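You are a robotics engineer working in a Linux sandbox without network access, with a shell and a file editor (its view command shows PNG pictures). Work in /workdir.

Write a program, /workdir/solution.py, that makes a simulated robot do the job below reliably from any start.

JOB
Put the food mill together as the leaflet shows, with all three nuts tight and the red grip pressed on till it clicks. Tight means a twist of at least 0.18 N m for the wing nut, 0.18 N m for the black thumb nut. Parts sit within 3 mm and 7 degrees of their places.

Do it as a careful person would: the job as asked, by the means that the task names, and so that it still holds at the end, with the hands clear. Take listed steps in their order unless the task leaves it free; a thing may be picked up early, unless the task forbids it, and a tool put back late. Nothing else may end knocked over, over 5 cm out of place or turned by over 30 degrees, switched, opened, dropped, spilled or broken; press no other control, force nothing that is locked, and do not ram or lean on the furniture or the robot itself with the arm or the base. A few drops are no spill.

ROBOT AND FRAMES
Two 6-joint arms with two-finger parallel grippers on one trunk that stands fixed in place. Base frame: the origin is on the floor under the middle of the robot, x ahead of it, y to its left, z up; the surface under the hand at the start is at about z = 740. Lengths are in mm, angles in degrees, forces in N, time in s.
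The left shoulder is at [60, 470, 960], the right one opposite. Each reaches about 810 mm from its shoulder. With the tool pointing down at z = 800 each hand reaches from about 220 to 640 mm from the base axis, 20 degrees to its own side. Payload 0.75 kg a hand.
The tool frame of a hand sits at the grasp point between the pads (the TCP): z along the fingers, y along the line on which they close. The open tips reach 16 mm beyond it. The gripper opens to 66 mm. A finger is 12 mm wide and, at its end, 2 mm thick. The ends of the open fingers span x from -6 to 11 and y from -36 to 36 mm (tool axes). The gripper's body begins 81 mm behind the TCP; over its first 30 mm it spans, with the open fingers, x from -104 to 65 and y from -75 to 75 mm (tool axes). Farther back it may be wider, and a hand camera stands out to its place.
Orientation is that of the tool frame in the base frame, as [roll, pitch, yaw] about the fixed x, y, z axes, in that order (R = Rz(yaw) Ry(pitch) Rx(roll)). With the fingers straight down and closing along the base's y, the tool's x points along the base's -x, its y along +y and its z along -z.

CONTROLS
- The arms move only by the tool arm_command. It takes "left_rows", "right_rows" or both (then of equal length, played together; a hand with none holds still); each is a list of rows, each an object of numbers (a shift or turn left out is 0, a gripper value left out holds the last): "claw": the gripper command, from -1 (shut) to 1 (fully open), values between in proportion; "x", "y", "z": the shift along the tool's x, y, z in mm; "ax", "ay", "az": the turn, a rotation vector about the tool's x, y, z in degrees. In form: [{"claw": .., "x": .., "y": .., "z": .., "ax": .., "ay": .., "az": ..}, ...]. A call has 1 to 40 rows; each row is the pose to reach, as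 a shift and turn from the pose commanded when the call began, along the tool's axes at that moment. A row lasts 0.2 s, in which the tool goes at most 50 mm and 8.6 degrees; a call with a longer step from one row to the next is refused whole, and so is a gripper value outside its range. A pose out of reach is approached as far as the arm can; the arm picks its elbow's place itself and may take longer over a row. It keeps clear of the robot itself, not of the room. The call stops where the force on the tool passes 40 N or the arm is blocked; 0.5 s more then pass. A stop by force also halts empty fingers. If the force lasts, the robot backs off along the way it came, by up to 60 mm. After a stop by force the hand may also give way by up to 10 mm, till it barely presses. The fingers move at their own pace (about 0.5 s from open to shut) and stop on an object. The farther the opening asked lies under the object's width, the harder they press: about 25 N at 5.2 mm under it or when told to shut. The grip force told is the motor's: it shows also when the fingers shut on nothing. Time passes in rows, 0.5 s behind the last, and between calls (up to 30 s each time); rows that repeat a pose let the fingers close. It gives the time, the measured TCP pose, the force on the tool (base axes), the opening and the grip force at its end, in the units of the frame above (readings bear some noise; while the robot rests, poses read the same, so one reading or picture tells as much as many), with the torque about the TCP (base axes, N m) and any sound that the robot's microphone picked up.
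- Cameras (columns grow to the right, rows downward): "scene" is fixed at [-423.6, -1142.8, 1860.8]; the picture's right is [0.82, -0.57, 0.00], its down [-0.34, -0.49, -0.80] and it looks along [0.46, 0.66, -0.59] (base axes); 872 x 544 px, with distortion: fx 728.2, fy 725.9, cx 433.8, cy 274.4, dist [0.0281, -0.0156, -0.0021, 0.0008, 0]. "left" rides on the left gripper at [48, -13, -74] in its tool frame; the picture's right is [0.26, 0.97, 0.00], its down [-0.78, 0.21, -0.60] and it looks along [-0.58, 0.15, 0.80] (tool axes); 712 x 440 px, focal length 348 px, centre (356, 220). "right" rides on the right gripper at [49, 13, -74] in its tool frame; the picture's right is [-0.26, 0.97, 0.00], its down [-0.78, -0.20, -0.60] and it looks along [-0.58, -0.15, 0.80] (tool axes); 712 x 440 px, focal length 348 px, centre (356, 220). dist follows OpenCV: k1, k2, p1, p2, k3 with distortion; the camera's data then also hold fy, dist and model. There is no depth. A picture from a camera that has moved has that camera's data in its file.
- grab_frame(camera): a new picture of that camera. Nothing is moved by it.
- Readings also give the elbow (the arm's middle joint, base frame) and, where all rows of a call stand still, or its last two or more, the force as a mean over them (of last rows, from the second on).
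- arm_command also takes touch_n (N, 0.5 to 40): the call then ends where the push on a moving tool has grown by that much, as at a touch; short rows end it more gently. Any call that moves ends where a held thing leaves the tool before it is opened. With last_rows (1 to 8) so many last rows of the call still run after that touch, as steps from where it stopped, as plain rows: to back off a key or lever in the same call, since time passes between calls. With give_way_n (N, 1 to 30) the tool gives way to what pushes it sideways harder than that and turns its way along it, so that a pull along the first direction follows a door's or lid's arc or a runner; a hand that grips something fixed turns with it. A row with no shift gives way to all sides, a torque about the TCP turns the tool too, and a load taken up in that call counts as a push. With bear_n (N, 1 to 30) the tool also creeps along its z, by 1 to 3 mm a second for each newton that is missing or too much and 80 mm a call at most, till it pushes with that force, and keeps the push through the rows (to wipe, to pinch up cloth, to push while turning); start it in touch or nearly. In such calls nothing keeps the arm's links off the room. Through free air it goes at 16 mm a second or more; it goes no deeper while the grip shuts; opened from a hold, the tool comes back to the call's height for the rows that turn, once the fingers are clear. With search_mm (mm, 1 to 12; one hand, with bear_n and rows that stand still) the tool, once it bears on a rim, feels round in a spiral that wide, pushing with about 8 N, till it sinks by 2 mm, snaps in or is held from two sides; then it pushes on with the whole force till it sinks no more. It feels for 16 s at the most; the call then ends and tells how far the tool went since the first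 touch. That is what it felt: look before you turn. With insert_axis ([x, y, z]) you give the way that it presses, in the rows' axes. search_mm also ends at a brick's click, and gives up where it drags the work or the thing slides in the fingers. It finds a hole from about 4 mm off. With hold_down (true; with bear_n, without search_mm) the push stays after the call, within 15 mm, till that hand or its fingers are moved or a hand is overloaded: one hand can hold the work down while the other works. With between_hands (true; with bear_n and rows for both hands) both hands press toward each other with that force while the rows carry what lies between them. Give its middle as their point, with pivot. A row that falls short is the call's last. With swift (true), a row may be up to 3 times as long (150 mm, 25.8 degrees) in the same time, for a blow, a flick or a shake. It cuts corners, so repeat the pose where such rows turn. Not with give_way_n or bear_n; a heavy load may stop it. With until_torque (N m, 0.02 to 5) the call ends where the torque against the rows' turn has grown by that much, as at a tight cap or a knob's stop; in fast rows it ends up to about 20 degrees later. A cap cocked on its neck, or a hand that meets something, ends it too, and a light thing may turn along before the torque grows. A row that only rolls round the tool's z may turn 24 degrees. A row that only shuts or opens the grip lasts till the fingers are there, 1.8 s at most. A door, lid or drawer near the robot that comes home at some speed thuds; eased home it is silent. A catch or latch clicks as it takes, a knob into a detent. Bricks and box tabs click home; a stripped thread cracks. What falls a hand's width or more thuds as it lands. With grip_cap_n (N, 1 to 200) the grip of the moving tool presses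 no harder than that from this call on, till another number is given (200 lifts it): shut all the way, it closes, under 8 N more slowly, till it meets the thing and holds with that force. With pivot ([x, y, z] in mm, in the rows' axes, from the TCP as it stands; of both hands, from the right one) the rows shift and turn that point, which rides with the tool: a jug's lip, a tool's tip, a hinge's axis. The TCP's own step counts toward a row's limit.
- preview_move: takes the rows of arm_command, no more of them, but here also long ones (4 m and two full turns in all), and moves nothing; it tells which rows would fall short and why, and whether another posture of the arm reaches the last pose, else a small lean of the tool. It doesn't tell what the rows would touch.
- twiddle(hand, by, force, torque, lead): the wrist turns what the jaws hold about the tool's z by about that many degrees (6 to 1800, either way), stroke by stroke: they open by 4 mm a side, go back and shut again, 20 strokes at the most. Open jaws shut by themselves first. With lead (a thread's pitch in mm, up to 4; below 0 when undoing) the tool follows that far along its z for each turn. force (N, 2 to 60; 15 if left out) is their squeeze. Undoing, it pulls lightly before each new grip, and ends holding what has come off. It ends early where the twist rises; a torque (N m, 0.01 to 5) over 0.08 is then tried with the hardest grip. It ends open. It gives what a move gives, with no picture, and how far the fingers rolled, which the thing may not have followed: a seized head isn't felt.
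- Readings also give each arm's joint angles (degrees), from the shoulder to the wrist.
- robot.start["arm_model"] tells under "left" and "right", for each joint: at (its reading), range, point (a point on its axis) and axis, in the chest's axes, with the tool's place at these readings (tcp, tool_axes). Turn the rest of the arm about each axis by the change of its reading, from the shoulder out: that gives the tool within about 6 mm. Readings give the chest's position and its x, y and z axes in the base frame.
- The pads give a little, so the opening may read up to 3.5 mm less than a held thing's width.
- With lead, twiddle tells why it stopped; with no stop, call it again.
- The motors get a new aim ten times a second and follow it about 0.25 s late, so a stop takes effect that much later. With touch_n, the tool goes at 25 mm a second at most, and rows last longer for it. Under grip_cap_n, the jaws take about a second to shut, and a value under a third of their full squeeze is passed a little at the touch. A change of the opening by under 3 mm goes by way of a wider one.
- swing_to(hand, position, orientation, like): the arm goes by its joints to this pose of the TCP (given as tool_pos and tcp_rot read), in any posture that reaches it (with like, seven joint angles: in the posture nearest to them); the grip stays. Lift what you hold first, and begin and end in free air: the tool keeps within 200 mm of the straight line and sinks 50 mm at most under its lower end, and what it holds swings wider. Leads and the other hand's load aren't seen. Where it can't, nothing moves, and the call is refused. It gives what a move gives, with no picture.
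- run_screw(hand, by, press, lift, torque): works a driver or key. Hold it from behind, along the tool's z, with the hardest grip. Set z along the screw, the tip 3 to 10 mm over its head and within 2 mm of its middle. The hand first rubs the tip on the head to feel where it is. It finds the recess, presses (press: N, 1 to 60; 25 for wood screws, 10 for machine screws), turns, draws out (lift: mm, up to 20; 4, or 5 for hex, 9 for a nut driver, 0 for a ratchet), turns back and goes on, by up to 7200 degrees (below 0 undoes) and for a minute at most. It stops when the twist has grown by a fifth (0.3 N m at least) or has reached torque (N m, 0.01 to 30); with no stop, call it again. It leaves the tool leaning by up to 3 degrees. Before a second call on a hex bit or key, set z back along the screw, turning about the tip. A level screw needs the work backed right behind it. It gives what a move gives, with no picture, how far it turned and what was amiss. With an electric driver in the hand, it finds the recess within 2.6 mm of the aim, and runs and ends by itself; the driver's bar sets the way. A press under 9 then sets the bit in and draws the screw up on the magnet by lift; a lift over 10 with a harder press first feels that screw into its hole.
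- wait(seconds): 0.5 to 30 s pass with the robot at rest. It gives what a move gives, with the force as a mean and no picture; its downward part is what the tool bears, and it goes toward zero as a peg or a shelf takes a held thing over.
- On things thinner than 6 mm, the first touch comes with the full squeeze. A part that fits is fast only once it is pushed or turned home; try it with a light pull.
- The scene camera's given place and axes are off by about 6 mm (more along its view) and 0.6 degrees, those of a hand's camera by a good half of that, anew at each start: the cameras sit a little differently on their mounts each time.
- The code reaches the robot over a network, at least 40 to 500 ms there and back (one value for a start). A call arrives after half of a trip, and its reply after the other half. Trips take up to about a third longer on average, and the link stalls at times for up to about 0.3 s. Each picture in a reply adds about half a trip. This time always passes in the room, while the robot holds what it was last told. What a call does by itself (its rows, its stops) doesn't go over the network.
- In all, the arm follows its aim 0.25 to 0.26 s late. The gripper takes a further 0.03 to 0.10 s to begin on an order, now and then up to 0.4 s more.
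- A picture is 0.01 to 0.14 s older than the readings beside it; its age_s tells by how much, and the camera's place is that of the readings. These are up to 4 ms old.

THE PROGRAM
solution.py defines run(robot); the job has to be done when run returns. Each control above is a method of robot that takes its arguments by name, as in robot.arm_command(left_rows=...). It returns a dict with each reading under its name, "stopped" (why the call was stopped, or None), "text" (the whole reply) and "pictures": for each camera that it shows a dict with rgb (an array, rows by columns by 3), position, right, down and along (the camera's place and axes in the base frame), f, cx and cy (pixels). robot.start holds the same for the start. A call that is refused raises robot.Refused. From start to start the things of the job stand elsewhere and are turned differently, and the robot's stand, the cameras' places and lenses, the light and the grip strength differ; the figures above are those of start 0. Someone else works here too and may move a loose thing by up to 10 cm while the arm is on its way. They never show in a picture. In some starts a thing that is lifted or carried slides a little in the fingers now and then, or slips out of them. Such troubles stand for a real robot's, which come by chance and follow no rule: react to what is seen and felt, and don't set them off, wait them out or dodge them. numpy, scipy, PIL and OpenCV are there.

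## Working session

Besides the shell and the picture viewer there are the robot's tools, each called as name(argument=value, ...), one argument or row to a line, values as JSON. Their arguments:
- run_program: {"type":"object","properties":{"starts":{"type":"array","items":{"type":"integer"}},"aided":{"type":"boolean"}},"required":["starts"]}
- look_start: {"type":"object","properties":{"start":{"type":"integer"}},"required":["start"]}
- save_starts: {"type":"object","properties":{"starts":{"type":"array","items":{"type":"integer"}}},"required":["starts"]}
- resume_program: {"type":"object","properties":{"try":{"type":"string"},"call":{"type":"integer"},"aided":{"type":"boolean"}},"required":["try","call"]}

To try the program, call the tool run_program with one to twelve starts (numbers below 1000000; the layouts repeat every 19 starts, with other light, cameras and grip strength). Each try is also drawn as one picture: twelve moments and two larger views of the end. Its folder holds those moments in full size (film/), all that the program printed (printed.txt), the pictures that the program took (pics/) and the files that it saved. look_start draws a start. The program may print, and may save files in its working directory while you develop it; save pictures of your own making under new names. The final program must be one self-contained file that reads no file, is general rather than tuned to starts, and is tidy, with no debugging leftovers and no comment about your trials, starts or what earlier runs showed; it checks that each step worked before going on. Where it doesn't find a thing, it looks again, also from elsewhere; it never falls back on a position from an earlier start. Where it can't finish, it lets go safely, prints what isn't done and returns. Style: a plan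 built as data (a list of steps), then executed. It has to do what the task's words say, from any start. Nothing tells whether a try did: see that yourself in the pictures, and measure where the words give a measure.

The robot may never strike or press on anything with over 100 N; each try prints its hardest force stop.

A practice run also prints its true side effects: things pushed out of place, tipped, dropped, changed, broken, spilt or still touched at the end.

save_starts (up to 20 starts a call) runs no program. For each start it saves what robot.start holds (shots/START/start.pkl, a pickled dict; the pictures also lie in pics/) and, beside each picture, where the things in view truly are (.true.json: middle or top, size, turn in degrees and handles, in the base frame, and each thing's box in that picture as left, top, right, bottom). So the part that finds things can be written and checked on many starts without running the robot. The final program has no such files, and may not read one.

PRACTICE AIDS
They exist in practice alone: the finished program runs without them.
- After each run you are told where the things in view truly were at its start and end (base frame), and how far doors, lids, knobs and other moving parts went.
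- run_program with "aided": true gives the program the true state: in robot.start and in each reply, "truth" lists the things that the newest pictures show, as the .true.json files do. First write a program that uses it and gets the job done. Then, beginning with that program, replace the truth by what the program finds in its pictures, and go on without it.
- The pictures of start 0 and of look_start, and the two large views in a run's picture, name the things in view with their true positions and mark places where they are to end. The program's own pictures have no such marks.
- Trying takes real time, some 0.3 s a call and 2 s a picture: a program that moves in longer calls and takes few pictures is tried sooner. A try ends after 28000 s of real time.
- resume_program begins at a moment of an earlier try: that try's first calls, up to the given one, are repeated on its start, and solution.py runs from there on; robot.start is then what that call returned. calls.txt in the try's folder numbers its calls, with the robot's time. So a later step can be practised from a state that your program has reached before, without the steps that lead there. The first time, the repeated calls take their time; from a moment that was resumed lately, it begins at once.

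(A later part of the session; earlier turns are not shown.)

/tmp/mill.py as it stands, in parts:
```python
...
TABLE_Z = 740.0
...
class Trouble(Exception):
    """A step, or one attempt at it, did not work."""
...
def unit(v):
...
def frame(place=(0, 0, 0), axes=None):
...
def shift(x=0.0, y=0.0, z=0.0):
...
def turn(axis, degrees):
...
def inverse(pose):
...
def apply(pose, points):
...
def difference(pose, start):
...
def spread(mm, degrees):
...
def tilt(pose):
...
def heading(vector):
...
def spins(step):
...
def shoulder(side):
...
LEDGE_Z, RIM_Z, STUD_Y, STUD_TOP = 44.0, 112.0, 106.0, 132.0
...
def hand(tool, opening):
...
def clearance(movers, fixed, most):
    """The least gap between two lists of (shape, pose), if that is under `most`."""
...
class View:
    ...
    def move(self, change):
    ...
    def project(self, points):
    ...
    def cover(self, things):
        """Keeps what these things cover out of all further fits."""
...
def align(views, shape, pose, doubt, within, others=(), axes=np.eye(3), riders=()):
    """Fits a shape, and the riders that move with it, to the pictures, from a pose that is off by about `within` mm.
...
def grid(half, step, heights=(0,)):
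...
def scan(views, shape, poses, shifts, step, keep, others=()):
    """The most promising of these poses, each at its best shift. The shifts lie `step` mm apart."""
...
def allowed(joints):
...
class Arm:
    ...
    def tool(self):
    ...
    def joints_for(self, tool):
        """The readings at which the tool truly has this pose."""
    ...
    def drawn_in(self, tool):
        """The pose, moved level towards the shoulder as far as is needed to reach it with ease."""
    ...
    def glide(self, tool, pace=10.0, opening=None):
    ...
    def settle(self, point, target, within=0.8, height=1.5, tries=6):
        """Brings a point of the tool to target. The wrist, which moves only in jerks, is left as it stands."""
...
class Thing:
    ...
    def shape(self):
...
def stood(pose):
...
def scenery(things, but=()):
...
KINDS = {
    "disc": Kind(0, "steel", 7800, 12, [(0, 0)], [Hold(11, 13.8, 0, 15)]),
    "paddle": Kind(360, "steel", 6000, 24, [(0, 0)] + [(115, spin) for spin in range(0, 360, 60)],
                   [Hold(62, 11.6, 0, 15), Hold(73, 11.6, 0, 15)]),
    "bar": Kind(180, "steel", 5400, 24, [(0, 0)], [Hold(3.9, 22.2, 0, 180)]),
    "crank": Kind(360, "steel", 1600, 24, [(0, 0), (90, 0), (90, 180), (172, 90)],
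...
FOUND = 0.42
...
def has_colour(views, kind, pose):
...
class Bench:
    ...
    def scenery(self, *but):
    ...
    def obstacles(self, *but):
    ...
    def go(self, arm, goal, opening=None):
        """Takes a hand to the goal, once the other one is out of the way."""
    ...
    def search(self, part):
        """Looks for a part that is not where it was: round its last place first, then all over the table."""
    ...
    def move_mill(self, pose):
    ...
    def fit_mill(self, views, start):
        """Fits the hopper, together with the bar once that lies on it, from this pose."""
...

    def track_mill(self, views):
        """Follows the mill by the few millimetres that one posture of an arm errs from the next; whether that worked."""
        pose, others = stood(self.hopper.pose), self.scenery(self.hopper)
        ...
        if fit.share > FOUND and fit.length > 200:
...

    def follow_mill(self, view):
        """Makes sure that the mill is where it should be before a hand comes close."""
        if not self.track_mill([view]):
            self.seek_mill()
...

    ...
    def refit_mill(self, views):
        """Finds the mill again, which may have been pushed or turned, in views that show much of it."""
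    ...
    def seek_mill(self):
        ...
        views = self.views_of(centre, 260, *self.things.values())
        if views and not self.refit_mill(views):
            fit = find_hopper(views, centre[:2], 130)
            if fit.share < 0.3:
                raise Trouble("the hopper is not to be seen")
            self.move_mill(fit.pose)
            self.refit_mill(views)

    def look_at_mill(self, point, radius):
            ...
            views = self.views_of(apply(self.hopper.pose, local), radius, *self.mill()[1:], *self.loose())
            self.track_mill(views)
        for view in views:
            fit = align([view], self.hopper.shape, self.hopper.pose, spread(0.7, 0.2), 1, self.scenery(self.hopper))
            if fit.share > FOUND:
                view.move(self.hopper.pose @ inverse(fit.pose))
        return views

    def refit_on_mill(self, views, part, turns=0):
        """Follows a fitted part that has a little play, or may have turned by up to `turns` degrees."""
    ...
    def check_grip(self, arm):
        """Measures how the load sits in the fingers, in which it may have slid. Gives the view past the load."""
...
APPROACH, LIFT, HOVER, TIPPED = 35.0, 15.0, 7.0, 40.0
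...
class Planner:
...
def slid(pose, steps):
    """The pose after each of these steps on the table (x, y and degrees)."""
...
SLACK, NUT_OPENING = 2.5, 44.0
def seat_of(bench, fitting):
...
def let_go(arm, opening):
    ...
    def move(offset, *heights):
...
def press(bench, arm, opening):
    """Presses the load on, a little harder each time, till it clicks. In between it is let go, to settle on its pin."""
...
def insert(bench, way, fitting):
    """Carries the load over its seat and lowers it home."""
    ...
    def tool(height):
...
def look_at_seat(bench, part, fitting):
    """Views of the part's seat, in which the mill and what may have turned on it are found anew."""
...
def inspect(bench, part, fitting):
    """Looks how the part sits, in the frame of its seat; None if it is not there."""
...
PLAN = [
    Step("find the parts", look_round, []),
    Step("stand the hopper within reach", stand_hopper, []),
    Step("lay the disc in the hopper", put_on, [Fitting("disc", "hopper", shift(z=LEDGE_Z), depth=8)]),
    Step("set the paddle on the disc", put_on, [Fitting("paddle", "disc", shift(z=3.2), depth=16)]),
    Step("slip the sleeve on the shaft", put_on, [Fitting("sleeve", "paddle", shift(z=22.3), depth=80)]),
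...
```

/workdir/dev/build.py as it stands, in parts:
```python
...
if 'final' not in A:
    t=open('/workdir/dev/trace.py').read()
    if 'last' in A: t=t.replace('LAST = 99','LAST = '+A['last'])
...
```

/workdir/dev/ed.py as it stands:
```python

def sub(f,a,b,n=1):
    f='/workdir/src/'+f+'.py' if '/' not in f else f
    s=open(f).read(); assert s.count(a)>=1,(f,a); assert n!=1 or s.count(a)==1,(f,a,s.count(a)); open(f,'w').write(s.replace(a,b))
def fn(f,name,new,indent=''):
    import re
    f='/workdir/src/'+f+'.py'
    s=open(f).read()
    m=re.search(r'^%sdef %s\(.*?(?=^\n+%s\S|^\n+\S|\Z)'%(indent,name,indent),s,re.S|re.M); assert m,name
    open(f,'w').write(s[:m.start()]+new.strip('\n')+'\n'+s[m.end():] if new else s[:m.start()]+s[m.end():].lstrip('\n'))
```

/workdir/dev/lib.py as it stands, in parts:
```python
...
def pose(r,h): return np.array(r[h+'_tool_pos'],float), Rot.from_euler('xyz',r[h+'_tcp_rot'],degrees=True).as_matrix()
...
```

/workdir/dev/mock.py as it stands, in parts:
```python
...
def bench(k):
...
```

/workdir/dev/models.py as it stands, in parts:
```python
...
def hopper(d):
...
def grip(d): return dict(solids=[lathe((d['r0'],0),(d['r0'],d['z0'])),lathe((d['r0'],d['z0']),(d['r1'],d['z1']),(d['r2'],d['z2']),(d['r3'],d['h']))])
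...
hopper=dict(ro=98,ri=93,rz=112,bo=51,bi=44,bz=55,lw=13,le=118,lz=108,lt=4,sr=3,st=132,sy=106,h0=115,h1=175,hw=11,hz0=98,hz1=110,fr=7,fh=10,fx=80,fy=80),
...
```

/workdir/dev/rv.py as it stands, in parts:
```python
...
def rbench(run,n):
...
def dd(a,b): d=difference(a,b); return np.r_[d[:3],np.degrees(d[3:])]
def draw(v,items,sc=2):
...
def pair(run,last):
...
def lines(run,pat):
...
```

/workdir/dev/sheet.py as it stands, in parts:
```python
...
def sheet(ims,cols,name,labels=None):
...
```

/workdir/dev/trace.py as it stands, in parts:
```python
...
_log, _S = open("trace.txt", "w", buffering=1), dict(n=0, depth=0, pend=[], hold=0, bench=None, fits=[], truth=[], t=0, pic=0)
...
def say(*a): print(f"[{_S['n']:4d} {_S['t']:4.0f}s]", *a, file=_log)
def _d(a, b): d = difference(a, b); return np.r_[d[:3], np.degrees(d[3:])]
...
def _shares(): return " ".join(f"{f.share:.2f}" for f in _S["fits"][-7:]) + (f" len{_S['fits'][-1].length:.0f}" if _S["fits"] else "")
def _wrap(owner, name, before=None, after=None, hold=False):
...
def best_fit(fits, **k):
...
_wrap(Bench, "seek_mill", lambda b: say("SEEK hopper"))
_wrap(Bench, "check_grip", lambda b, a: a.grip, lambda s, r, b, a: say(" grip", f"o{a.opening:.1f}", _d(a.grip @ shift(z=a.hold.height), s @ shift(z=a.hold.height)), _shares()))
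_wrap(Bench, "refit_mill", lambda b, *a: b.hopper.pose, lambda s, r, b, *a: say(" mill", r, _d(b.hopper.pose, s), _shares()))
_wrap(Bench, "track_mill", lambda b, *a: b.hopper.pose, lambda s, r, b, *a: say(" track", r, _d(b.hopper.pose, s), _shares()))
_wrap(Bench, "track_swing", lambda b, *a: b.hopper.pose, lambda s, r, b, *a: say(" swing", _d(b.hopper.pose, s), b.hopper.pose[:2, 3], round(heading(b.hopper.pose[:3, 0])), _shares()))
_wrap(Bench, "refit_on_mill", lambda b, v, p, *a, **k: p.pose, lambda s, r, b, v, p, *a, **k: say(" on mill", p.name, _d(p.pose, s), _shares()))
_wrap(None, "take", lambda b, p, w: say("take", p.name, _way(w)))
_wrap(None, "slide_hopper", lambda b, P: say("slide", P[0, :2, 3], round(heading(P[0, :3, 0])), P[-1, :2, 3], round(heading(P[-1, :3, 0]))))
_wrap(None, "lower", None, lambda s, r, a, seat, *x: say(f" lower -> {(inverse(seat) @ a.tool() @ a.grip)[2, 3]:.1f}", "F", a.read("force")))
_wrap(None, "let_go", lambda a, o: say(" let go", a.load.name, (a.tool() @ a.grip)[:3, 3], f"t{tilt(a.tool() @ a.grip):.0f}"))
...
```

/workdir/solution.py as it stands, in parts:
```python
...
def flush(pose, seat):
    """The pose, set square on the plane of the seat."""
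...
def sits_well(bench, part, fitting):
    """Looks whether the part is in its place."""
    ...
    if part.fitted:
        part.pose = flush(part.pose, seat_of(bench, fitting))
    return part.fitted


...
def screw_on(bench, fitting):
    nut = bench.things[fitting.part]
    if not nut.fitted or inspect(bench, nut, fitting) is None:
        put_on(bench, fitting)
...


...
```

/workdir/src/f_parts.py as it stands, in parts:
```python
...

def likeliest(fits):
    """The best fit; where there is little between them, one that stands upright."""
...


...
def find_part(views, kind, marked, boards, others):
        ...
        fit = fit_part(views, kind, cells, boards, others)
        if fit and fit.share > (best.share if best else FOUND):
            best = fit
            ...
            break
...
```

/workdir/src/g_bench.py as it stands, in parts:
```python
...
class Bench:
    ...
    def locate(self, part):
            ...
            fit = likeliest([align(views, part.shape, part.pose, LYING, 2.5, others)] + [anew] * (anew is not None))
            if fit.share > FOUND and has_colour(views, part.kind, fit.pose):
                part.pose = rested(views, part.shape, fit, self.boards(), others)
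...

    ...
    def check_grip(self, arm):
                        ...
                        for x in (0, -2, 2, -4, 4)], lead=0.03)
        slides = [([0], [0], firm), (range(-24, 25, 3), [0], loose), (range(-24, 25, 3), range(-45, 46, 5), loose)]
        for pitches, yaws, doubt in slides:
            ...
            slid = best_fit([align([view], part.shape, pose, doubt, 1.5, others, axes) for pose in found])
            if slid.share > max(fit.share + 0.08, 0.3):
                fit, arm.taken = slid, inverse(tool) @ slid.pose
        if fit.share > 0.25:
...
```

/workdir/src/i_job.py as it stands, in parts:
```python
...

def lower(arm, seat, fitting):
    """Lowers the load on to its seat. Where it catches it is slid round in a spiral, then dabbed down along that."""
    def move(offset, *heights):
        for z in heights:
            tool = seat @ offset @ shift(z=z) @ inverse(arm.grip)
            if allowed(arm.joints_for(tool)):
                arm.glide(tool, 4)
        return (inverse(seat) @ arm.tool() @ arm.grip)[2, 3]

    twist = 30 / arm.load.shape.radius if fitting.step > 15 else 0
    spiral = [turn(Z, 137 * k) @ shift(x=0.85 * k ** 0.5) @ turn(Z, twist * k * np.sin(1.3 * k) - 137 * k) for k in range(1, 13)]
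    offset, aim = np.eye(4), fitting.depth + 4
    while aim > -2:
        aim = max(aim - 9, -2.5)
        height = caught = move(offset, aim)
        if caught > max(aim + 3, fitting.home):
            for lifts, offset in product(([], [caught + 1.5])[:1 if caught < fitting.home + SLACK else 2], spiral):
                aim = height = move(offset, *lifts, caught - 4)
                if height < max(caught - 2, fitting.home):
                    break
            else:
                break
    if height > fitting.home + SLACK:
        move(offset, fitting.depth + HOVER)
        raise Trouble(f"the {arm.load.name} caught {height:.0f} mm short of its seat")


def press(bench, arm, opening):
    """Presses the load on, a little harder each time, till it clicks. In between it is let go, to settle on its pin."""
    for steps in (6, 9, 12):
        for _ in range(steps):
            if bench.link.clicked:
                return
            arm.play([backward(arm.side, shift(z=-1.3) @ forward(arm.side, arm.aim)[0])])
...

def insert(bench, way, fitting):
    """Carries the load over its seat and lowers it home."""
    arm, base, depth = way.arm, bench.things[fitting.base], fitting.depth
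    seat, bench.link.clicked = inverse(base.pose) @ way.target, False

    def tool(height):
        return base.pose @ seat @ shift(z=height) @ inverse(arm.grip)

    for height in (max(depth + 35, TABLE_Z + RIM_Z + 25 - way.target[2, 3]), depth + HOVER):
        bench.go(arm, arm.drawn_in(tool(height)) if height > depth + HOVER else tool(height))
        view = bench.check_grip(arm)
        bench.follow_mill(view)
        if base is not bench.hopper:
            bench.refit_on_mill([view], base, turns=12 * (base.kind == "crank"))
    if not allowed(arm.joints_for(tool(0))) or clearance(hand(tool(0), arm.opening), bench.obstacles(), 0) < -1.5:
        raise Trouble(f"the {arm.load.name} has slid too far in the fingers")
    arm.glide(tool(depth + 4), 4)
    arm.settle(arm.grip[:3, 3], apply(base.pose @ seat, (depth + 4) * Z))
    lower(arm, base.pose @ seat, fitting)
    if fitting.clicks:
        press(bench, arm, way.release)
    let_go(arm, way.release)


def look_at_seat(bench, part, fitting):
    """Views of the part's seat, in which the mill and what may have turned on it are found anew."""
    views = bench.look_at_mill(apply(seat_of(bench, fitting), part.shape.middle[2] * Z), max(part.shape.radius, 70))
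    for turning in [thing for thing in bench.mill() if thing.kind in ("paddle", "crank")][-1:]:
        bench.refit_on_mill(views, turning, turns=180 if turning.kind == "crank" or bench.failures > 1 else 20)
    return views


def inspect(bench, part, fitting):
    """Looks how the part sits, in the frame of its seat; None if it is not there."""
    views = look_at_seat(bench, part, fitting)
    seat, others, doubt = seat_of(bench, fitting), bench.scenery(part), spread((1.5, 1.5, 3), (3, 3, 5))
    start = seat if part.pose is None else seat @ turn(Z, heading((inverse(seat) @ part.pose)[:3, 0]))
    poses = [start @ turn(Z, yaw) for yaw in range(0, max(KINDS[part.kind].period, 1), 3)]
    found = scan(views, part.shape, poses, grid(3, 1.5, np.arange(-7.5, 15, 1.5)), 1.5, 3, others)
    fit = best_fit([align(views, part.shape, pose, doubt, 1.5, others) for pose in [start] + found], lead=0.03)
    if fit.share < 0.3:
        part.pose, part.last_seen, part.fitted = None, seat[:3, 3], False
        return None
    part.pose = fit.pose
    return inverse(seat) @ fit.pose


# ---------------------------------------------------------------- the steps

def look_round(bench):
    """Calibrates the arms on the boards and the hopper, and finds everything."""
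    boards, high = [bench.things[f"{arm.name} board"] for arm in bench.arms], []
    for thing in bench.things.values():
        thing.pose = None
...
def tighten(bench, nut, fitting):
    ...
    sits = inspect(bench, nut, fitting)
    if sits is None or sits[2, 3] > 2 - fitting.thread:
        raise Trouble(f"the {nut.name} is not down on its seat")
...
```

View /tmp/a.png

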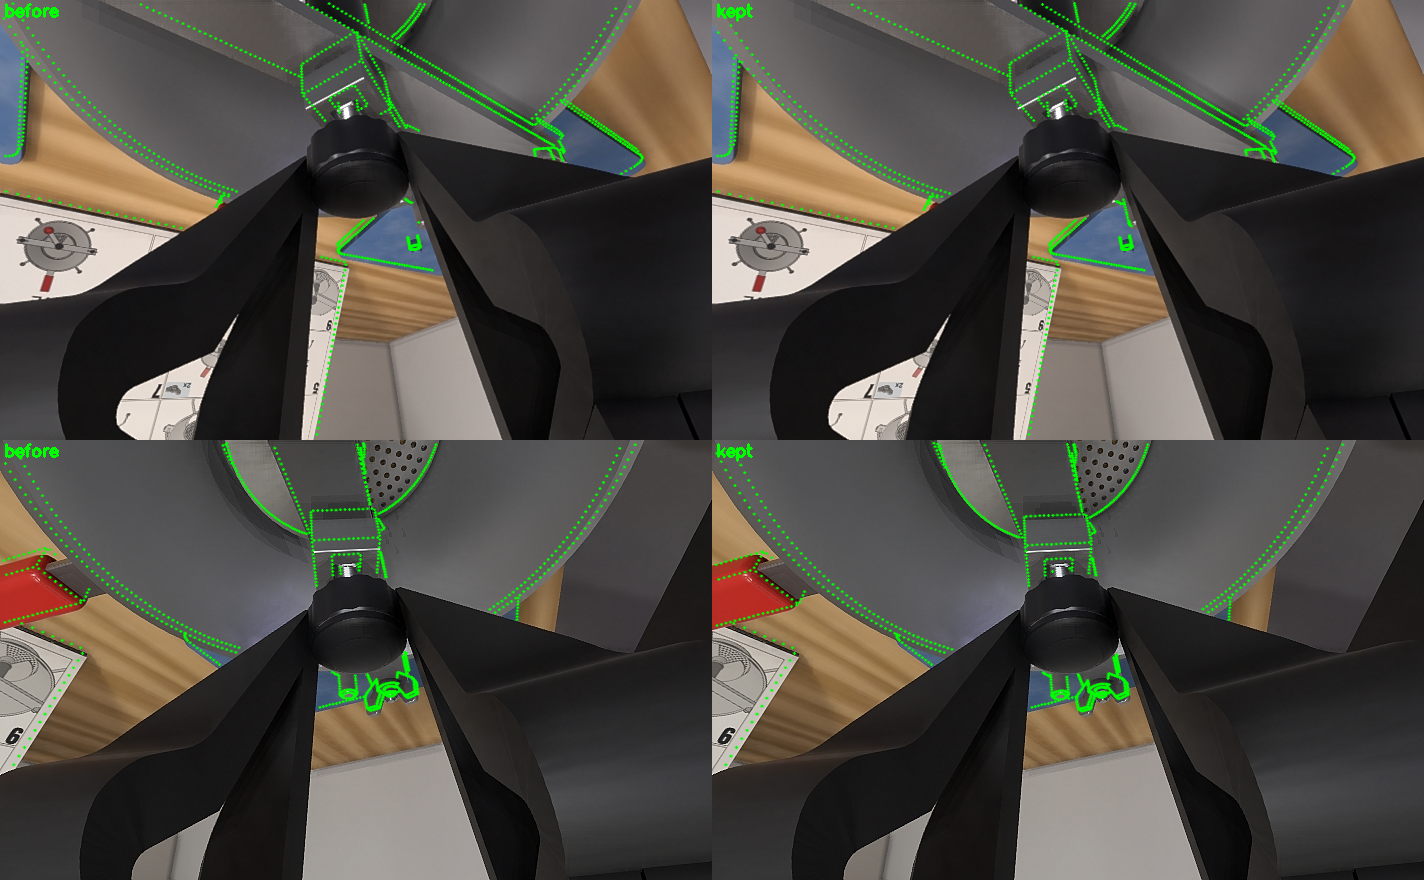

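```bash
cd /workdir/runs/033_start89; ls | head -30; sed -n '486,494p' calls.txt | cut -c1-260; ls pics | tail -60 | head -20
```

```text
calls.txt
film
film.png
ov
pics
printed.txt
solution.py
state0.pkl
state1.pkl
state10.pkl
state11.pkl
state12.pkl
state2.pkl
state3.pkl
state4.pkl
state5.pkl
state6.pkl
state7.pkl
state8.pkl
state9.pkl
trace.txt
486 1090.9 s arm_command
487 1095.6 s arm_command
488 1095.9 s grab_frame
489 1097.9 s arm_command
490 1099.3 s arm_command
491 1099.6 s grab_frame
492 1102.1 s arm_command
493 1103.1 s arm_command
494 1105.4 s arm_command
433_left.json
433_left.png
480_left.json
480_left.png
482_left.json
482_left.png
486_right.json
486_right.png
489_right.json
489_right.png
491_right.json
491_right.png
496_right.json
496_right.png
499_right.json
499_right.png
502_right.json
502_right.png
521_left.json
521_left.png
```

```bash
cd /workdir/runs/033_start89; cat pics/491_right.json | head -40 | tr -d '\n ' ; echo; ls pics | sed -n '1,6p'; export OMP_NUM_THREADS=1; cat > /tmp/t.py <<'E'
import sys; sys.path.insert(0,'/workdir/dev')
from rv import *
for run,ns in (('033_start85',(490,493)),('033_start89',(488,491))):
  for n in ns:
    b,v,held,d=rbench(run,n); v.cover(held); p0=b.hopper.pose
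    print(run,n,'joints',np.degrees(d['joints']).round(1),'tool',v.tool[:3,3].round(1),'z0',round(p0[2,3]-740,1))
    o=b.scenery(b.hopper)
    for z in range(-4,11,2):
        s=scan([v],b.hopper.shape,[shift(z=z)@p0],grid(6,1),1,1,o)[0]
        f=b.fit_mill([v],s); print('   ',z,dd(f.pose@shift(z=140),p0@shift(z=140)).round(1),'%.2f'%f.share)
E
python /tmp/t.py
```

```text
{"position":[459.1,-367.3,852.9],"right":[-0.973,0.2131,0.0891],"down":[0.1958,0.5566,0.8074],"along":[0.1225,0.803,-0.5832],"f":348.1,"cx":356.0,"cy":220.0,"age_s":0.033}
000_left.json
000_left.png
000_right.json
000_right.png
000_scene.json
000_scene.png
033_start85 490 joints [57.2 44.7 45.1  0.9 68.9  7.7] tool [396.5  55.8 944.6] z0 0.4
    -4 [ 5.8 -2.5 -4.2  0.1  0.2  0.4] 0.41
    -2 [ 5.  -2.2 -2.7  0.   0.4  0.1] 0.43
    0 [ 0.8 -2.4  1.2  0.   0.4  0.1] 0.73
    2 [ 0.8 -2.4  1.2  0.   0.4  0.1] 0.73
    4 [-2.4 -1.9  4.6  0.1  0.3 -0.6] 0.40
    6 [-5.6 -3.4  5.7  0.  -0.2 -0.3] 0.33
    8 [-1.2 -4.   7.7  0.   0.5  0.1] 0.45
    10 [-4.1 -5.2  8.3  0.  -0.3  0.2] 0.38
033_start85 493 joints [57.1 44.1 51.6  0.5 61.7  7.6] tool [399.2  54.5 917.9] z0 1.6
    -4 [-2.9  7.1 -3.9  0.  -0.   0.4] 0.09
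    -2 [ 3.7 -5.1  1.  -0.1  0.1 -0. ] 0.41
    0 [ 6.9  2.   0.8  0.1  0.3 -0.1] 0.42
    2 [ 5.8  4.2  2.9 -0.   0.5 -0.2] 0.37
    4 [ 1.7  1.4  3.6  0.2 -0.3 -0.2] 0.77
    6 [ 0.7 -1.8  6.3  0.1 -0.5 -0.1] 0.55
    8 [-0.4 -0.4  8.8  0.1 -0.1 -0.1] 0.52
    10 [-0.4 -0.4  8.8  0.1 -0.1 -0.1] 0.51
033_start89 488 joints [ 56.5  42.7  49.2   5.4  71.9 -26.8] tool [380.9  43.5 942. ] z0 1.1
    -4 [ 4.4  0.4 -3.9  0.1 -0.  -0.1] 0.44
    -2 [ 1.2 -0.7 -0.5 -0.1 -0.1  0.6] 0.59
    0 [ 1.  -1.1 -0.5  0.1 -0.1 -0.1] 0.64
    2 [-1.6 -2.4  2.9  0.   0.1 -0.1] 0.56
    4 [-1.7 -2.5  3.   0.   0.1 -0.1] 0.55
    6 [-2.7 -3.2  3.9 -0.   0.   0. ] 0.47
    8 [-5.1 -4.3  6.8 -0.   0.1  0.1] 0.35
    10 [-2.1 -5.5  8.6 -0.   0.  -0.2] 0.26
033_start89 491 joints [ 56.4  41.9  56.2   6.2  64.2 -28.3] tool [381.6  42.6 914.7] z0 0.7
    -4 [-3.8  8.3 -3.8  0.1  0.  -1.5] 0.25
    -2 [ 5.3  2.7 -0.4  0.1  0.  -0.6] 0.32
    0 [-1.   4.6  0.5  0.   0.1 -0.7] 0.35
    2 [ 0.5  0.8  3.6  0.1 -0.  -0.3] 0.68
    4 [ 0.5  0.6  3.6  0.2 -0.  -0.2] 0.70
    6 [ 1.9 -1.7  6.2  0.1 -0.1 -0.1] 0.48
    8 [-0.8 -2.7  8.7  0.1 -0.  -0.4] 0.42
    10 [ 4.6 -5.8 10.3 -0.1 -0.   0.1] 0.29
```

```bash
cd /workdir; export OMP_NUM_THREADS=1 OPENBLAS_NUM_THREADS=1; cp -r src /tmp/src_033; cat > /tmp/e.py <<'E'
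import sys; sys.path.insert(0,'/workdir/dev')
from ed import *
fn('g_bench','track_mill','''
    def mill_in(self, view):
        """The best fit of the mill in one view, in which it lies off by the few millimetres that the arm's posture errs."""
        pose, others = stood(self.hopper.pose), self.scenery(self.hopper)
        starts = scan([view], self.hopper.shape, [shift(z=z) @ pose for z in np.arange(-4, 9, 2)], grid(6, 1.5), 1.5, 4, others)
        starts += [self.hopper.pose @ spin @ shift(x=2.7) @ inverse(spin) for spin in spins(60)]
        return max((self.fit_mill([view], start) for start in [self.hopper.pose] + starts),
                   key=lambda fit: fit.share - np.linalg.norm(difference(fit.pose, self.hopper.pose)[:3]) / 100)

    def track_mill(self, view):
        """Takes over the place at which the view shows the mill; False if it should show it but does not."""
        fit = self.mill_in(view)
        if fit.share > FOUND and fit.length > 300:
            self.move_mill(fit.pose)
        return fit.share > FOUND or fit.length < 400
''','    ')
sub('g_bench','if not self.track_mill([view]):','if not self.track_mill(view):')
sub('g_bench','''            self.track_mill(views)
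        for view in views:
            fit = align([view], self.hopper.shape, self.hopper.pose, spread(0.7, 0.2), 1, self.scenery(self.hopper))
            if fit.share > FOUND:
''','''            self.refit_mill(views)
        for view in views:
            fit = self.mill_in(view)
            if fit.share > FOUND and fit.length > 300:
''')
E
python /tmp/e.py; cat dev/load.py
cat > dev/ins2.py <<'E'
# replay inspections with old / new per-view correction
import sys,os,re,time
from rv import *
import mill
F={f.part:f for s in PLAN for f in s.fittings}
runs=sorted(os.path.basename(d) for d in glob.glob('/workdir/runs/'+sys.argv[1]))[int(sys.argv[2])::2]
out=[]
for run in runs:
    for n,l in lines(run,' inspect '):
        name=re.search(r'inspect (.*?) (\[|False)',l).group(1); f=F[name]
        tz=re.search(r'z \[([\d.]+), ([\d.]+)\]',l); tt=re.search(r'tilt (\d+)',l)
        if not tz: continue
        res=[]
        for mode in (0,1):
            b,views,d=pair(run,n); part=b.things[name]
            if views[0].arm.name!=views[1].arm.name: break
            def lam(point,radius):
                b.refit_mill(views)
                for view in views:
                    fit=b.mill_in(view) if mode else align([view], b.hopper.shape, b.hopper.pose, spread(0.7, 0.2), 1, b.scenery(b.hopper))
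                    if fit.share>FOUND and fit.length>300*mode: view.move(b.hopper.pose@inverse(fit.pose))
                return views
            b.look_at_mill=lam
            s=inspect(b,part,f)
            if s is None: res.append([np.nan]*4); continue
            sh=align(views,part.shape,part.pose,spread(.01,.01),.36,b.scenery(part)).share
            res.append([np.hypot(*s[:2,3]),s[2,3],tilt(s),sh])
        if len(res)==2: out.append((run,n,part.kind,float(tz.group(1)),int(tt.group(1)),f.seat[2,3],res))
pickle.dump(out,open(f'/tmp/ins{sys.argv[2]}.pkl','wb'))
E
time (python dev/ins2.py '033_*' 0 > /tmp/o0 2>&1 &  python dev/ins2.py '033_*' 1 > /tmp/o1 2>&1; wait); cat /tmp/o0 /tmp/o1
```

```text
import glob,sys
sys.path.insert(0,'/workdir/dev')
SRC=''.join(open(f).read() for f in sorted(glob.glob('/workdir/src/*.py')))
open('/tmp/mill.py','w').write(SRC); sys.path.insert(0,'/tmp')
from mill import *
import pickle
from sheet import sheet
np.set_printoptions(precision=2,suppress=True,linewidth=170)
def draw(v,items,scale=1,crop=None,gamma=1,others=(),in_hand=False,cloud=False):
    im=cv2.resize((255*(v.rgb/255.)**gamma).astype(np.uint8),None,fx=scale,fy=scale,interpolation=cv2.INTER_CUBIC)
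    for i,(sh,p) in enumerate(items):
        u=v.project(apply(p,sh.cloud)) if cloud else v.outline(sh,p,items[:i]+items[i+1:]+list(others),not in_hand).pixels
        for x,y in ((u+.5)*scale-.5).clip(-50,5000): cv2.circle(im,(int(x*4),int(y*4)),2,(0,255,0),-1,cv2.LINE_AA,2)
    return im if crop is None else im[crop[1]*scale:crop[3]*scale,crop[0]*scale:crop[2]*scale]
def eul(T): return Rotation.from_matrix(T[:3,:3]).as_euler('xyz',degrees=True)
real	5m25.189s
user	9m54.581s
sys	0m2.803s
```

```bash
cd /workdir; cat > /tmp/t.py <<'E'
import pickle,numpy as np
np.set_printoptions(precision=2,suppress=True,linewidth=200)
O=pickle.load(open('/tmp/ins0.pkl','rb'))+pickle.load(open('/tmp/ins1.pkl','rb'))
G={}
for run,n,kind,z,t,sz,res in O: G.setdefault((kind,round(z)),[]).append((run,n,np.array(res)))
for k in sorted(G):
    A=np.array([r[2] for r in G[k]])
    print(k,len(A),'old',np.nanmean(A[:,0],0),'sd z %.2f'%np.nanstd(A[:,0,1]),'max xy %.1f'%np.nanmax(A[:,0,0]),'| new',np.nanmean(A[:,1],0),'sd z %.2f'%np.nanstd(A[:,1,1]),'max xy %.1f'%np.nanmax(A[:,1,0]),'zr %.1f %.1f'%(np.nanmin(A[:,1,1]),np.nanmax(A[:,1,1])),np.isnan(A[:,:,0]).sum(0))
E
python /tmp/t.py
```

```text
('bar', 852) 12 old [0.79 0.69 0.72 0.82] sd z 0.66 max xy 1.4 | new [ 0.74 -0.38  0.83  0.83] sd z 0.35 max xy 1.0 zr -0.9 0.1 [0 0]
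('crank', 860) 11 old [ 0.81 -0.03  2.88  0.67] sd z 0.66 max xy 1.7 | new [ 0.79 -0.31  2.52  0.65] sd z 0.52 max xy 1.8 zr -1.4 0.2 [0 0]
('disc', 784) 12 old [0.52 0.06 1.   0.64] sd z 0.31 max xy 1.8 | new [ 0.52 -0.    0.96  0.63] sd z 0.27 max xy 1.8 zr -0.4 0.6 [0 0]
('grip', 869) 1 old [ 2.8  -2.24  0.76  0.76] sd z 0.00 max xy 2.8 | new [ 1.66 -2.15  1.23  0.76] sd z 0.00 max xy 1.7 zr -2.1 -2.1 [0 0]
('grip', 870) 4 old [ 1.19 -1.04  0.69  0.72] sd z 0.63 max xy 2.3 | new [ 0.99 -1.18  0.56  0.71] sd z 0.40 max xy 2.0 zr -1.6 -0.7 [0 0]
('grip', 871) 2 old [ 0.41 -0.41  0.25  0.7 ] sd z 0.17 max xy 0.6 | new [ 0.49 -0.42  0.48  0.71] sd z 0.06 max xy 0.8 zr -0.5 -0.4 [0 0]
('grip', 872) 2 old [0.69 0.39 1.09 0.68] sd z 0.20 max xy 1.0 | new [ 0.81 -0.35  1.05  0.69] sd z 0.11 max xy 1.1 zr -0.5 -0.2 [0 0]
('paddle', 787) 12 old [ 0.94 -0.43  0.24  0.67] sd z 0.26 max xy 1.6 | new [ 0.92 -0.56  0.23  0.67] sd z 0.20 max xy 1.6 zr -0.8 0.0 [0 0]
('sleeve', 809) 12 old [ 0.48 -0.47  0.38  0.7 ] sd z 0.28 max xy 0.8 | new [ 0.51 -0.61  0.37  0.7 ] sd z 0.32 max xy 0.8 zr -1.0 0.0 [0 0]
('thumb nut', 878) 10 old [ 0.35 -5.34  1.53  0.74] sd z 0.35 max xy 0.7 | new [ 0.36 -5.28  1.14  0.73] sd z 0.57 max xy 0.7 zr -6.1 -4.3 [0 0]
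('thumb nut', 884) 10 old [0.5  0.57 1.31 0.7 ] sd z 0.31 max xy 1.0 | new [0.48 0.7  1.21 0.69] sd z 0.56 max xy 1.2 zr 0.0 1.8 [0 0]
('wing nut', 860) 29 old [ 0.41 -5.4   0.85  0.58] sd z 0.81 max xy 2.0 | new [ 0.62 -5.64  0.8   0.59] sd z 0.43 max xy 1.4 zr -6.3 -4.2 [0 0]
('wing nut', 864) 1 old [ 0.23 -2.81  1.37  0.52] sd z 0.00 max xy 0.2 | new [ 0.24 -2.32  1.17  0.5 ] sd z 0.00 max xy 0.2 zr -2.3 -2.3 [0 0]
('wing nut', 866) 23 old [0.36 0.22 0.7  0.59] sd z 0.26 max xy 1.8 | new [0.37 0.26 0.62 0.59] sd z 0.33 max xy 1.4 zr -0.4 0.9 [0 0]
```

```bash
cd /workdir; export OMP_NUM_THREADS=1 OPENBLAS_NUM_THREADS=1; cat > /tmp/e.py <<'E'
import sys; sys.path.insert(0,'/workdir/dev')
from ed import *
fn('i_job','lower','''
def lower(arm, seat, fitting):
    """Lowers the load on to its seat; whether it got there.

    Where it catches it is slid round in a spiral, then dabbed down along that. As the soft arm
    is pushed down on something it drifts outward, which is allowed for.
    """
    def move(offset, z, push=0.0):
        tool = frame(-push * (Z + 0.4 * outward)) @ seat @ offset @ shift(z=z) @ inverse(arm.grip)
        if allowed(arm.joints_for(tool)):
            arm.glide(tool, 4)
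        return (inverse(seat) @ arm.tool() @ arm.grip)[2, 3]

    outward = unit((seat[:3, 3] - shoulder(arm.side)) * (1, 1, 0))
    twist = 30 / arm.load.shape.radius if fitting.step > 15 else 0
    spiral = [turn(Z, 137 * k) @ shift(x=0.85 * k ** 0.5) @ turn(Z, twist * k * np.sin(1.3 * k) - 137 * k)
              for k in range(1, 13)]
    offset, aim, height = np.eye(4), fitting.depth + 4, fitting.depth + 4
    while aim > -2:
        aim = max(aim - (9 if height < aim + 1.5 else 3), -2.5)
        height = caught = move(offset, aim)
        if caught > max(aim + 3, fitting.home):
            may_dab = caught > fitting.home + SLACK and not fitting.clicks
            for dab, offset in product(range(1 + may_dab), spiral):
                if dab:
                    move(offset, caught + 1.5)
                aim = height = move(offset, caught, push=4)
                if height < max(caught - 2, fitting.home):
                    break
            else:
                break
    return height < fitting.home + SLACK
''')
fn('i_job','insert','''
def insert(bench, way, fitting):
    """Carries the load over its seat and lowers it home. Where it does not go on, it is lifted and aimed anew.

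    The crank swings along with a grip that is slid on its pin, so the grip is aimed a little to either side in turn.
    """
    arm, base, depth = way.arm, bench.things[fitting.base], fitting.depth
    seat, bench.link.clicked = inverse(base.pose) @ way.target, False

    def tool(height, aside=0.0):
        return base.pose @ shift(y=aside) @ seat @ shift(z=height) @ inverse(arm.grip)

    def look_from(pose):
        bench.go(arm, pose)
        view = bench.check_grip(arm)
        bench.follow_mill(view)
        if base is not bench.hopper:
            bench.refit_on_mill([view], base, turns=30 * (base.kind == "crank"))

    def is_on():
        view = bench.check_grip(arm)
        if fitting.clicks:
            bench.refit_on_mill([view], base, turns=30)
        sits = inverse(base.pose @ seat) @ arm.tool() @ arm.grip
        return np.hypot(*sits[:2, 3]) < 7 and sits[2, 3] < fitting.home + SLACK + 1.5 and tilt(sits) < 15

    look_from(arm.drawn_in(tool(max(depth + 35, TABLE_Z + RIM_Z + 25 - way.target[2, 3]))))
    for aside in (0, 1.7, -1.7, 0, 3.4, -3.4) if fitting.clicks else (0, 0):
        look_from(tool(depth + HOVER))
        if not allowed(arm.joints_for(tool(0))) or clearance(hand(tool(0), arm.opening), bench.obstacles(), 0) < -1.5:
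            raise Trouble(f"the {arm.load.name} has slid too far in the fingers")
        aimed, above = tool(0, aside) @ arm.grip, tool(depth + HOVER, aside)
        arm.glide(tool(depth + 4, aside), 4)
        arm.settle(arm.grip[:3, 3], apply(aimed, (depth + 4) * Z))
        if lower(arm, aimed, fitting) and is_on():
            if fitting.clicks:
                press(bench, arm, way.release)
            return let_go(arm, way.release)
        arm.glide(above, 6)
    raise Trouble(f"the {arm.load.name} did not go on to its seat")
''')
fn('i_job','inspect','''
def inspect(bench, part, fitting):
    """Looks how the part sits, in the frame of its seat; None if it is not there, not even cocked."""
    views = look_at_seat(bench, part, fitting)
    seat, others, doubt = seat_of(bench, fitting), bench.scenery(part), spread((1.5, 1.5, 3), (3, 3, 5))
    start = seat if part.pose is None else seat @ turn(Z, heading((inverse(seat) @ part.pose)[:3, 0]))
    period = max(KINDS[part.kind].period, 1)
    poses = [start @ turn(Z, yaw) for yaw in range(0, period, 3)]
    found = scan(views, part.shape, poses, grid(3, 1.5, np.arange(-7.5, 15, 1.5)), 1.5, 3, others)
    fit = best_fit([align(views, part.shape, pose, doubt, 1.5, others) for pose in [start] + found], lead=0.03)
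    if fit.share < 0.36:
        poses = [seat @ shift(z=fitting.depth) @ spin @ turn(X, slant) @ inverse(spin) @ turn(Z, yaw)
                 for spin, slant, yaw in product(spins(30), (15, 30, 45, 60), range(0, period, 20))]
        found = scan(views, part.shape, poses, grid(8, 2, range(-6, 7, 2)), 2, 6, others)
        fit = best_fit([fit] + [align(views, part.shape, pose, spread(3, 8), 2, others) for pose in found], lead=0.12)
    if fit.share < 0.3:
        part.pose, part.last_seen, part.fitted = None, seat[:3, 3], False
        return None
    part.pose = fit.pose
    return inverse(seat) @ fit.pose
''')
sub('i_job','sits[2, 3] > 2 - fitting.thread','sits[2, 3] > 3 - fitting.thread')
sub('g_bench','(range(-24, 25, 3), [0], loose), (range','(range(-60, 61, 3), [0], loose), (range')
sub('g_bench','''            if slid.share > max(fit.share + 0.08, 0.3):
''','''            turned = np.degrees(np.linalg.norm(difference(slid.pose, fit.pose)[3:]))
            if slid.share > max(fit.share + 0.08 + min(turned / 100, 0.1), 0.3):
''')
sub('g_bench','if fit.share > FOUND and has_colour(views, part.kind, fit.pose):','if fit.share > least_share(part.kind) and has_colour(views, part.kind, fit.pose):')
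sub('f_parts','(best.share if best else FOUND)','(best.share if best else least_share(kind))')
sub('f_parts','''def likeliest(''','''def least_share(kind):
    """How much of a part's outline has to be found; less where its colour tells it from the table."""
    return FOUND if KINDS[kind].colour == "steel" else 0.35


def likeliest(''')
sub('/workdir/dev/trace.py','''_wrap(None, "lower", None, lambda s, r, a, seat, *x: say(f" lower -> {''','''_wrap(None, "lower", None, lambda s, r, a, seat, *x: say(f" lower -> {r} {''')
sub('/workdir/dev/trace.py','''say(" track", r, _d(b.hopper.pose, s), _shares())''','''say(" track", r, _d(b.hopper.pose @ shift(z=140), s @ shift(z=140)), f"z{b.hopper.pose[2, 3] - TABLE_Z:.1f} best {max(f.share for f in _S['fits']):.2f} first {_S['fits'][0].share:.2f} len{_S['fits'][0].length:.0f}")''')
sub('/workdir/dev/trace.py','''s @ shift(z=a.hold.height)), _shares()))''','''s @ shift(z=a.hold.height)), f"best {max(f.share for f in _S['fits']):.2f} first {_S['fits'][0].share:.2f} len{_S['fits'][0].length:.0f}"))''')
sub('/workdir/dev/trace.py','''_d(p.pose, s), _shares()))
_wrap(None, "take"''','''_d(p.pose, s), f"best {max(f.share for f in _S['fits']):.2f} len{_S['fits'][0].length:.0f}"))
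_wrap(None, "take"''')
E
python /tmp/e.py; cat dev/lows.py; cat > /tmp/t.py <<'E'
import sys,time; sys.path.insert(0,'/workdir/dev')
from rv import *
F={f.part:f for s in PLAN for f in s.fittings}
ims=[]
for run,n,name in (('033_start97',372,'second wing nut'),('033_start108',639,'grip'),('033_start108',705,'grip')):
    b,views,d=pair(run,n); part=b.things[name]
    def lam(point,radius):
        b.refit_mill(views)
        for view in views:
            fit=b.mill_in(view)
            if fit.share>FOUND and fit.length>300: view.move(b.hopper.pose@inverse(fit.pose))
        return views
    b.look_at_mill=lam; t=time.time()
    s=inspect(b,part,F[name]); print(run,s is not None and dd(s,np.eye(4)),s is not None and (tilt(s),align(views,part.shape,part.pose,spread(.01,.01),.36,b.scenery(part)).share),time.time()-t)
    if s is not None:
        for v in views:
            x,y=(3*v.project(part.middle)).astype(int); ims.append(draw(v,[(part.shape,part.pose)],3)[max(y-170,0):y+170,x-170:x+170])
sheet(ims,4,'/tmp/a.png')
E
python /tmp/t.py
```

```text
import re,glob,sys
for f in sorted(glob.glob(f'/workdir/runs/{sys.argv[1]}/trace.txt')):
    step=None; lows=[]; out=[]
    for l in open(f):
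        m=re.search(r'==== (\d+)',l)
        if m: step=int(m.group(1))
        if '   low' in l: lows.append(float(re.search(r' z ([\d.-]+)',l).group(1)))
        m=re.search(r'lower -> ([\d.-]+)',l)
        if m: out.append((step,m.group(1),len(lows))); lows=[]
        if 'caught' in l: out.append((step,'X',len(lows))); lows=[]
    print(f.split('/')[3].replace('start',''), ' '.join(f'{s}:{v}({n})' for s,v,n in out))
033_start97 [ 0.49  0.04  2.63 33.43 13.45 36.02] (np.float64(35.42007360432931), np.float64(0.4482695158978558)) 4.097346305847168
033_start108 False False 3.5515787601470947
033_start108 False False 3.958385705947876
```

View /tmp/a.png

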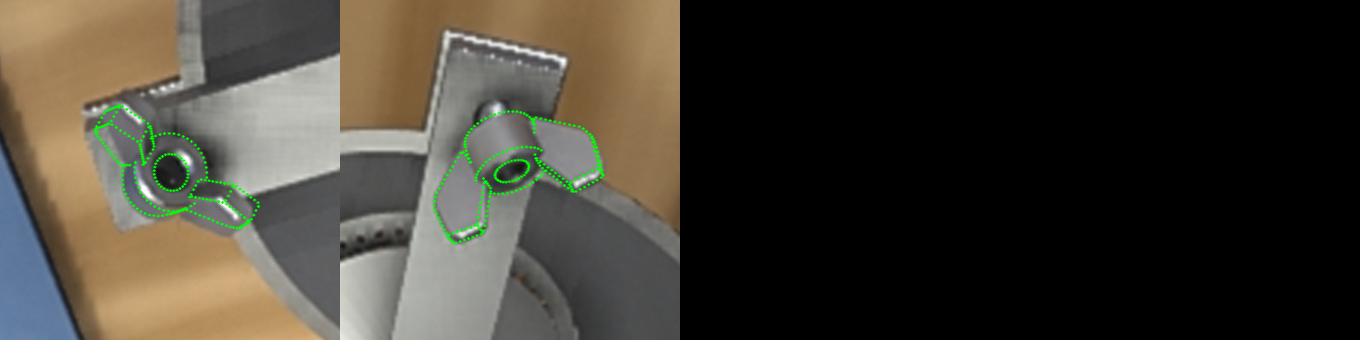

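```bash
cd /workdir; export OMP_NUM_THREADS=1 OPENBLAS_NUM_THREADS=1; cat > /tmp/e.py <<'E'
import sys; sys.path.insert(0,'/workdir/dev')
from ed import *
sub('i_job','''        part.pose = flush(part.pose, seat_of(bench, fitting))
''','''        part.pose = flush(part.pose, seat_of(bench, fitting) @ shift(z=np.clip(sits[2, 3], -fitting.thread, 0)))
''')
sub('i_job','if not nut.fitted or inspect(bench, nut, fitting) is None:','if not (nut.fitted and sits_well(bench, nut, fitting)):')
sub('/workdir/dev/lows.py',"""r'lower -> ([\\d.-]+)'""","""r'lower -> (?:True |(?=[F\\d-]))(False|[\\d.-]+)'""")
E
python /tmp/e.py; python dev/build.py attempts=4; python -m pyflakes solution.py 2>&1 | head -5
```

```text
python3.13: No module named pyflakes
```

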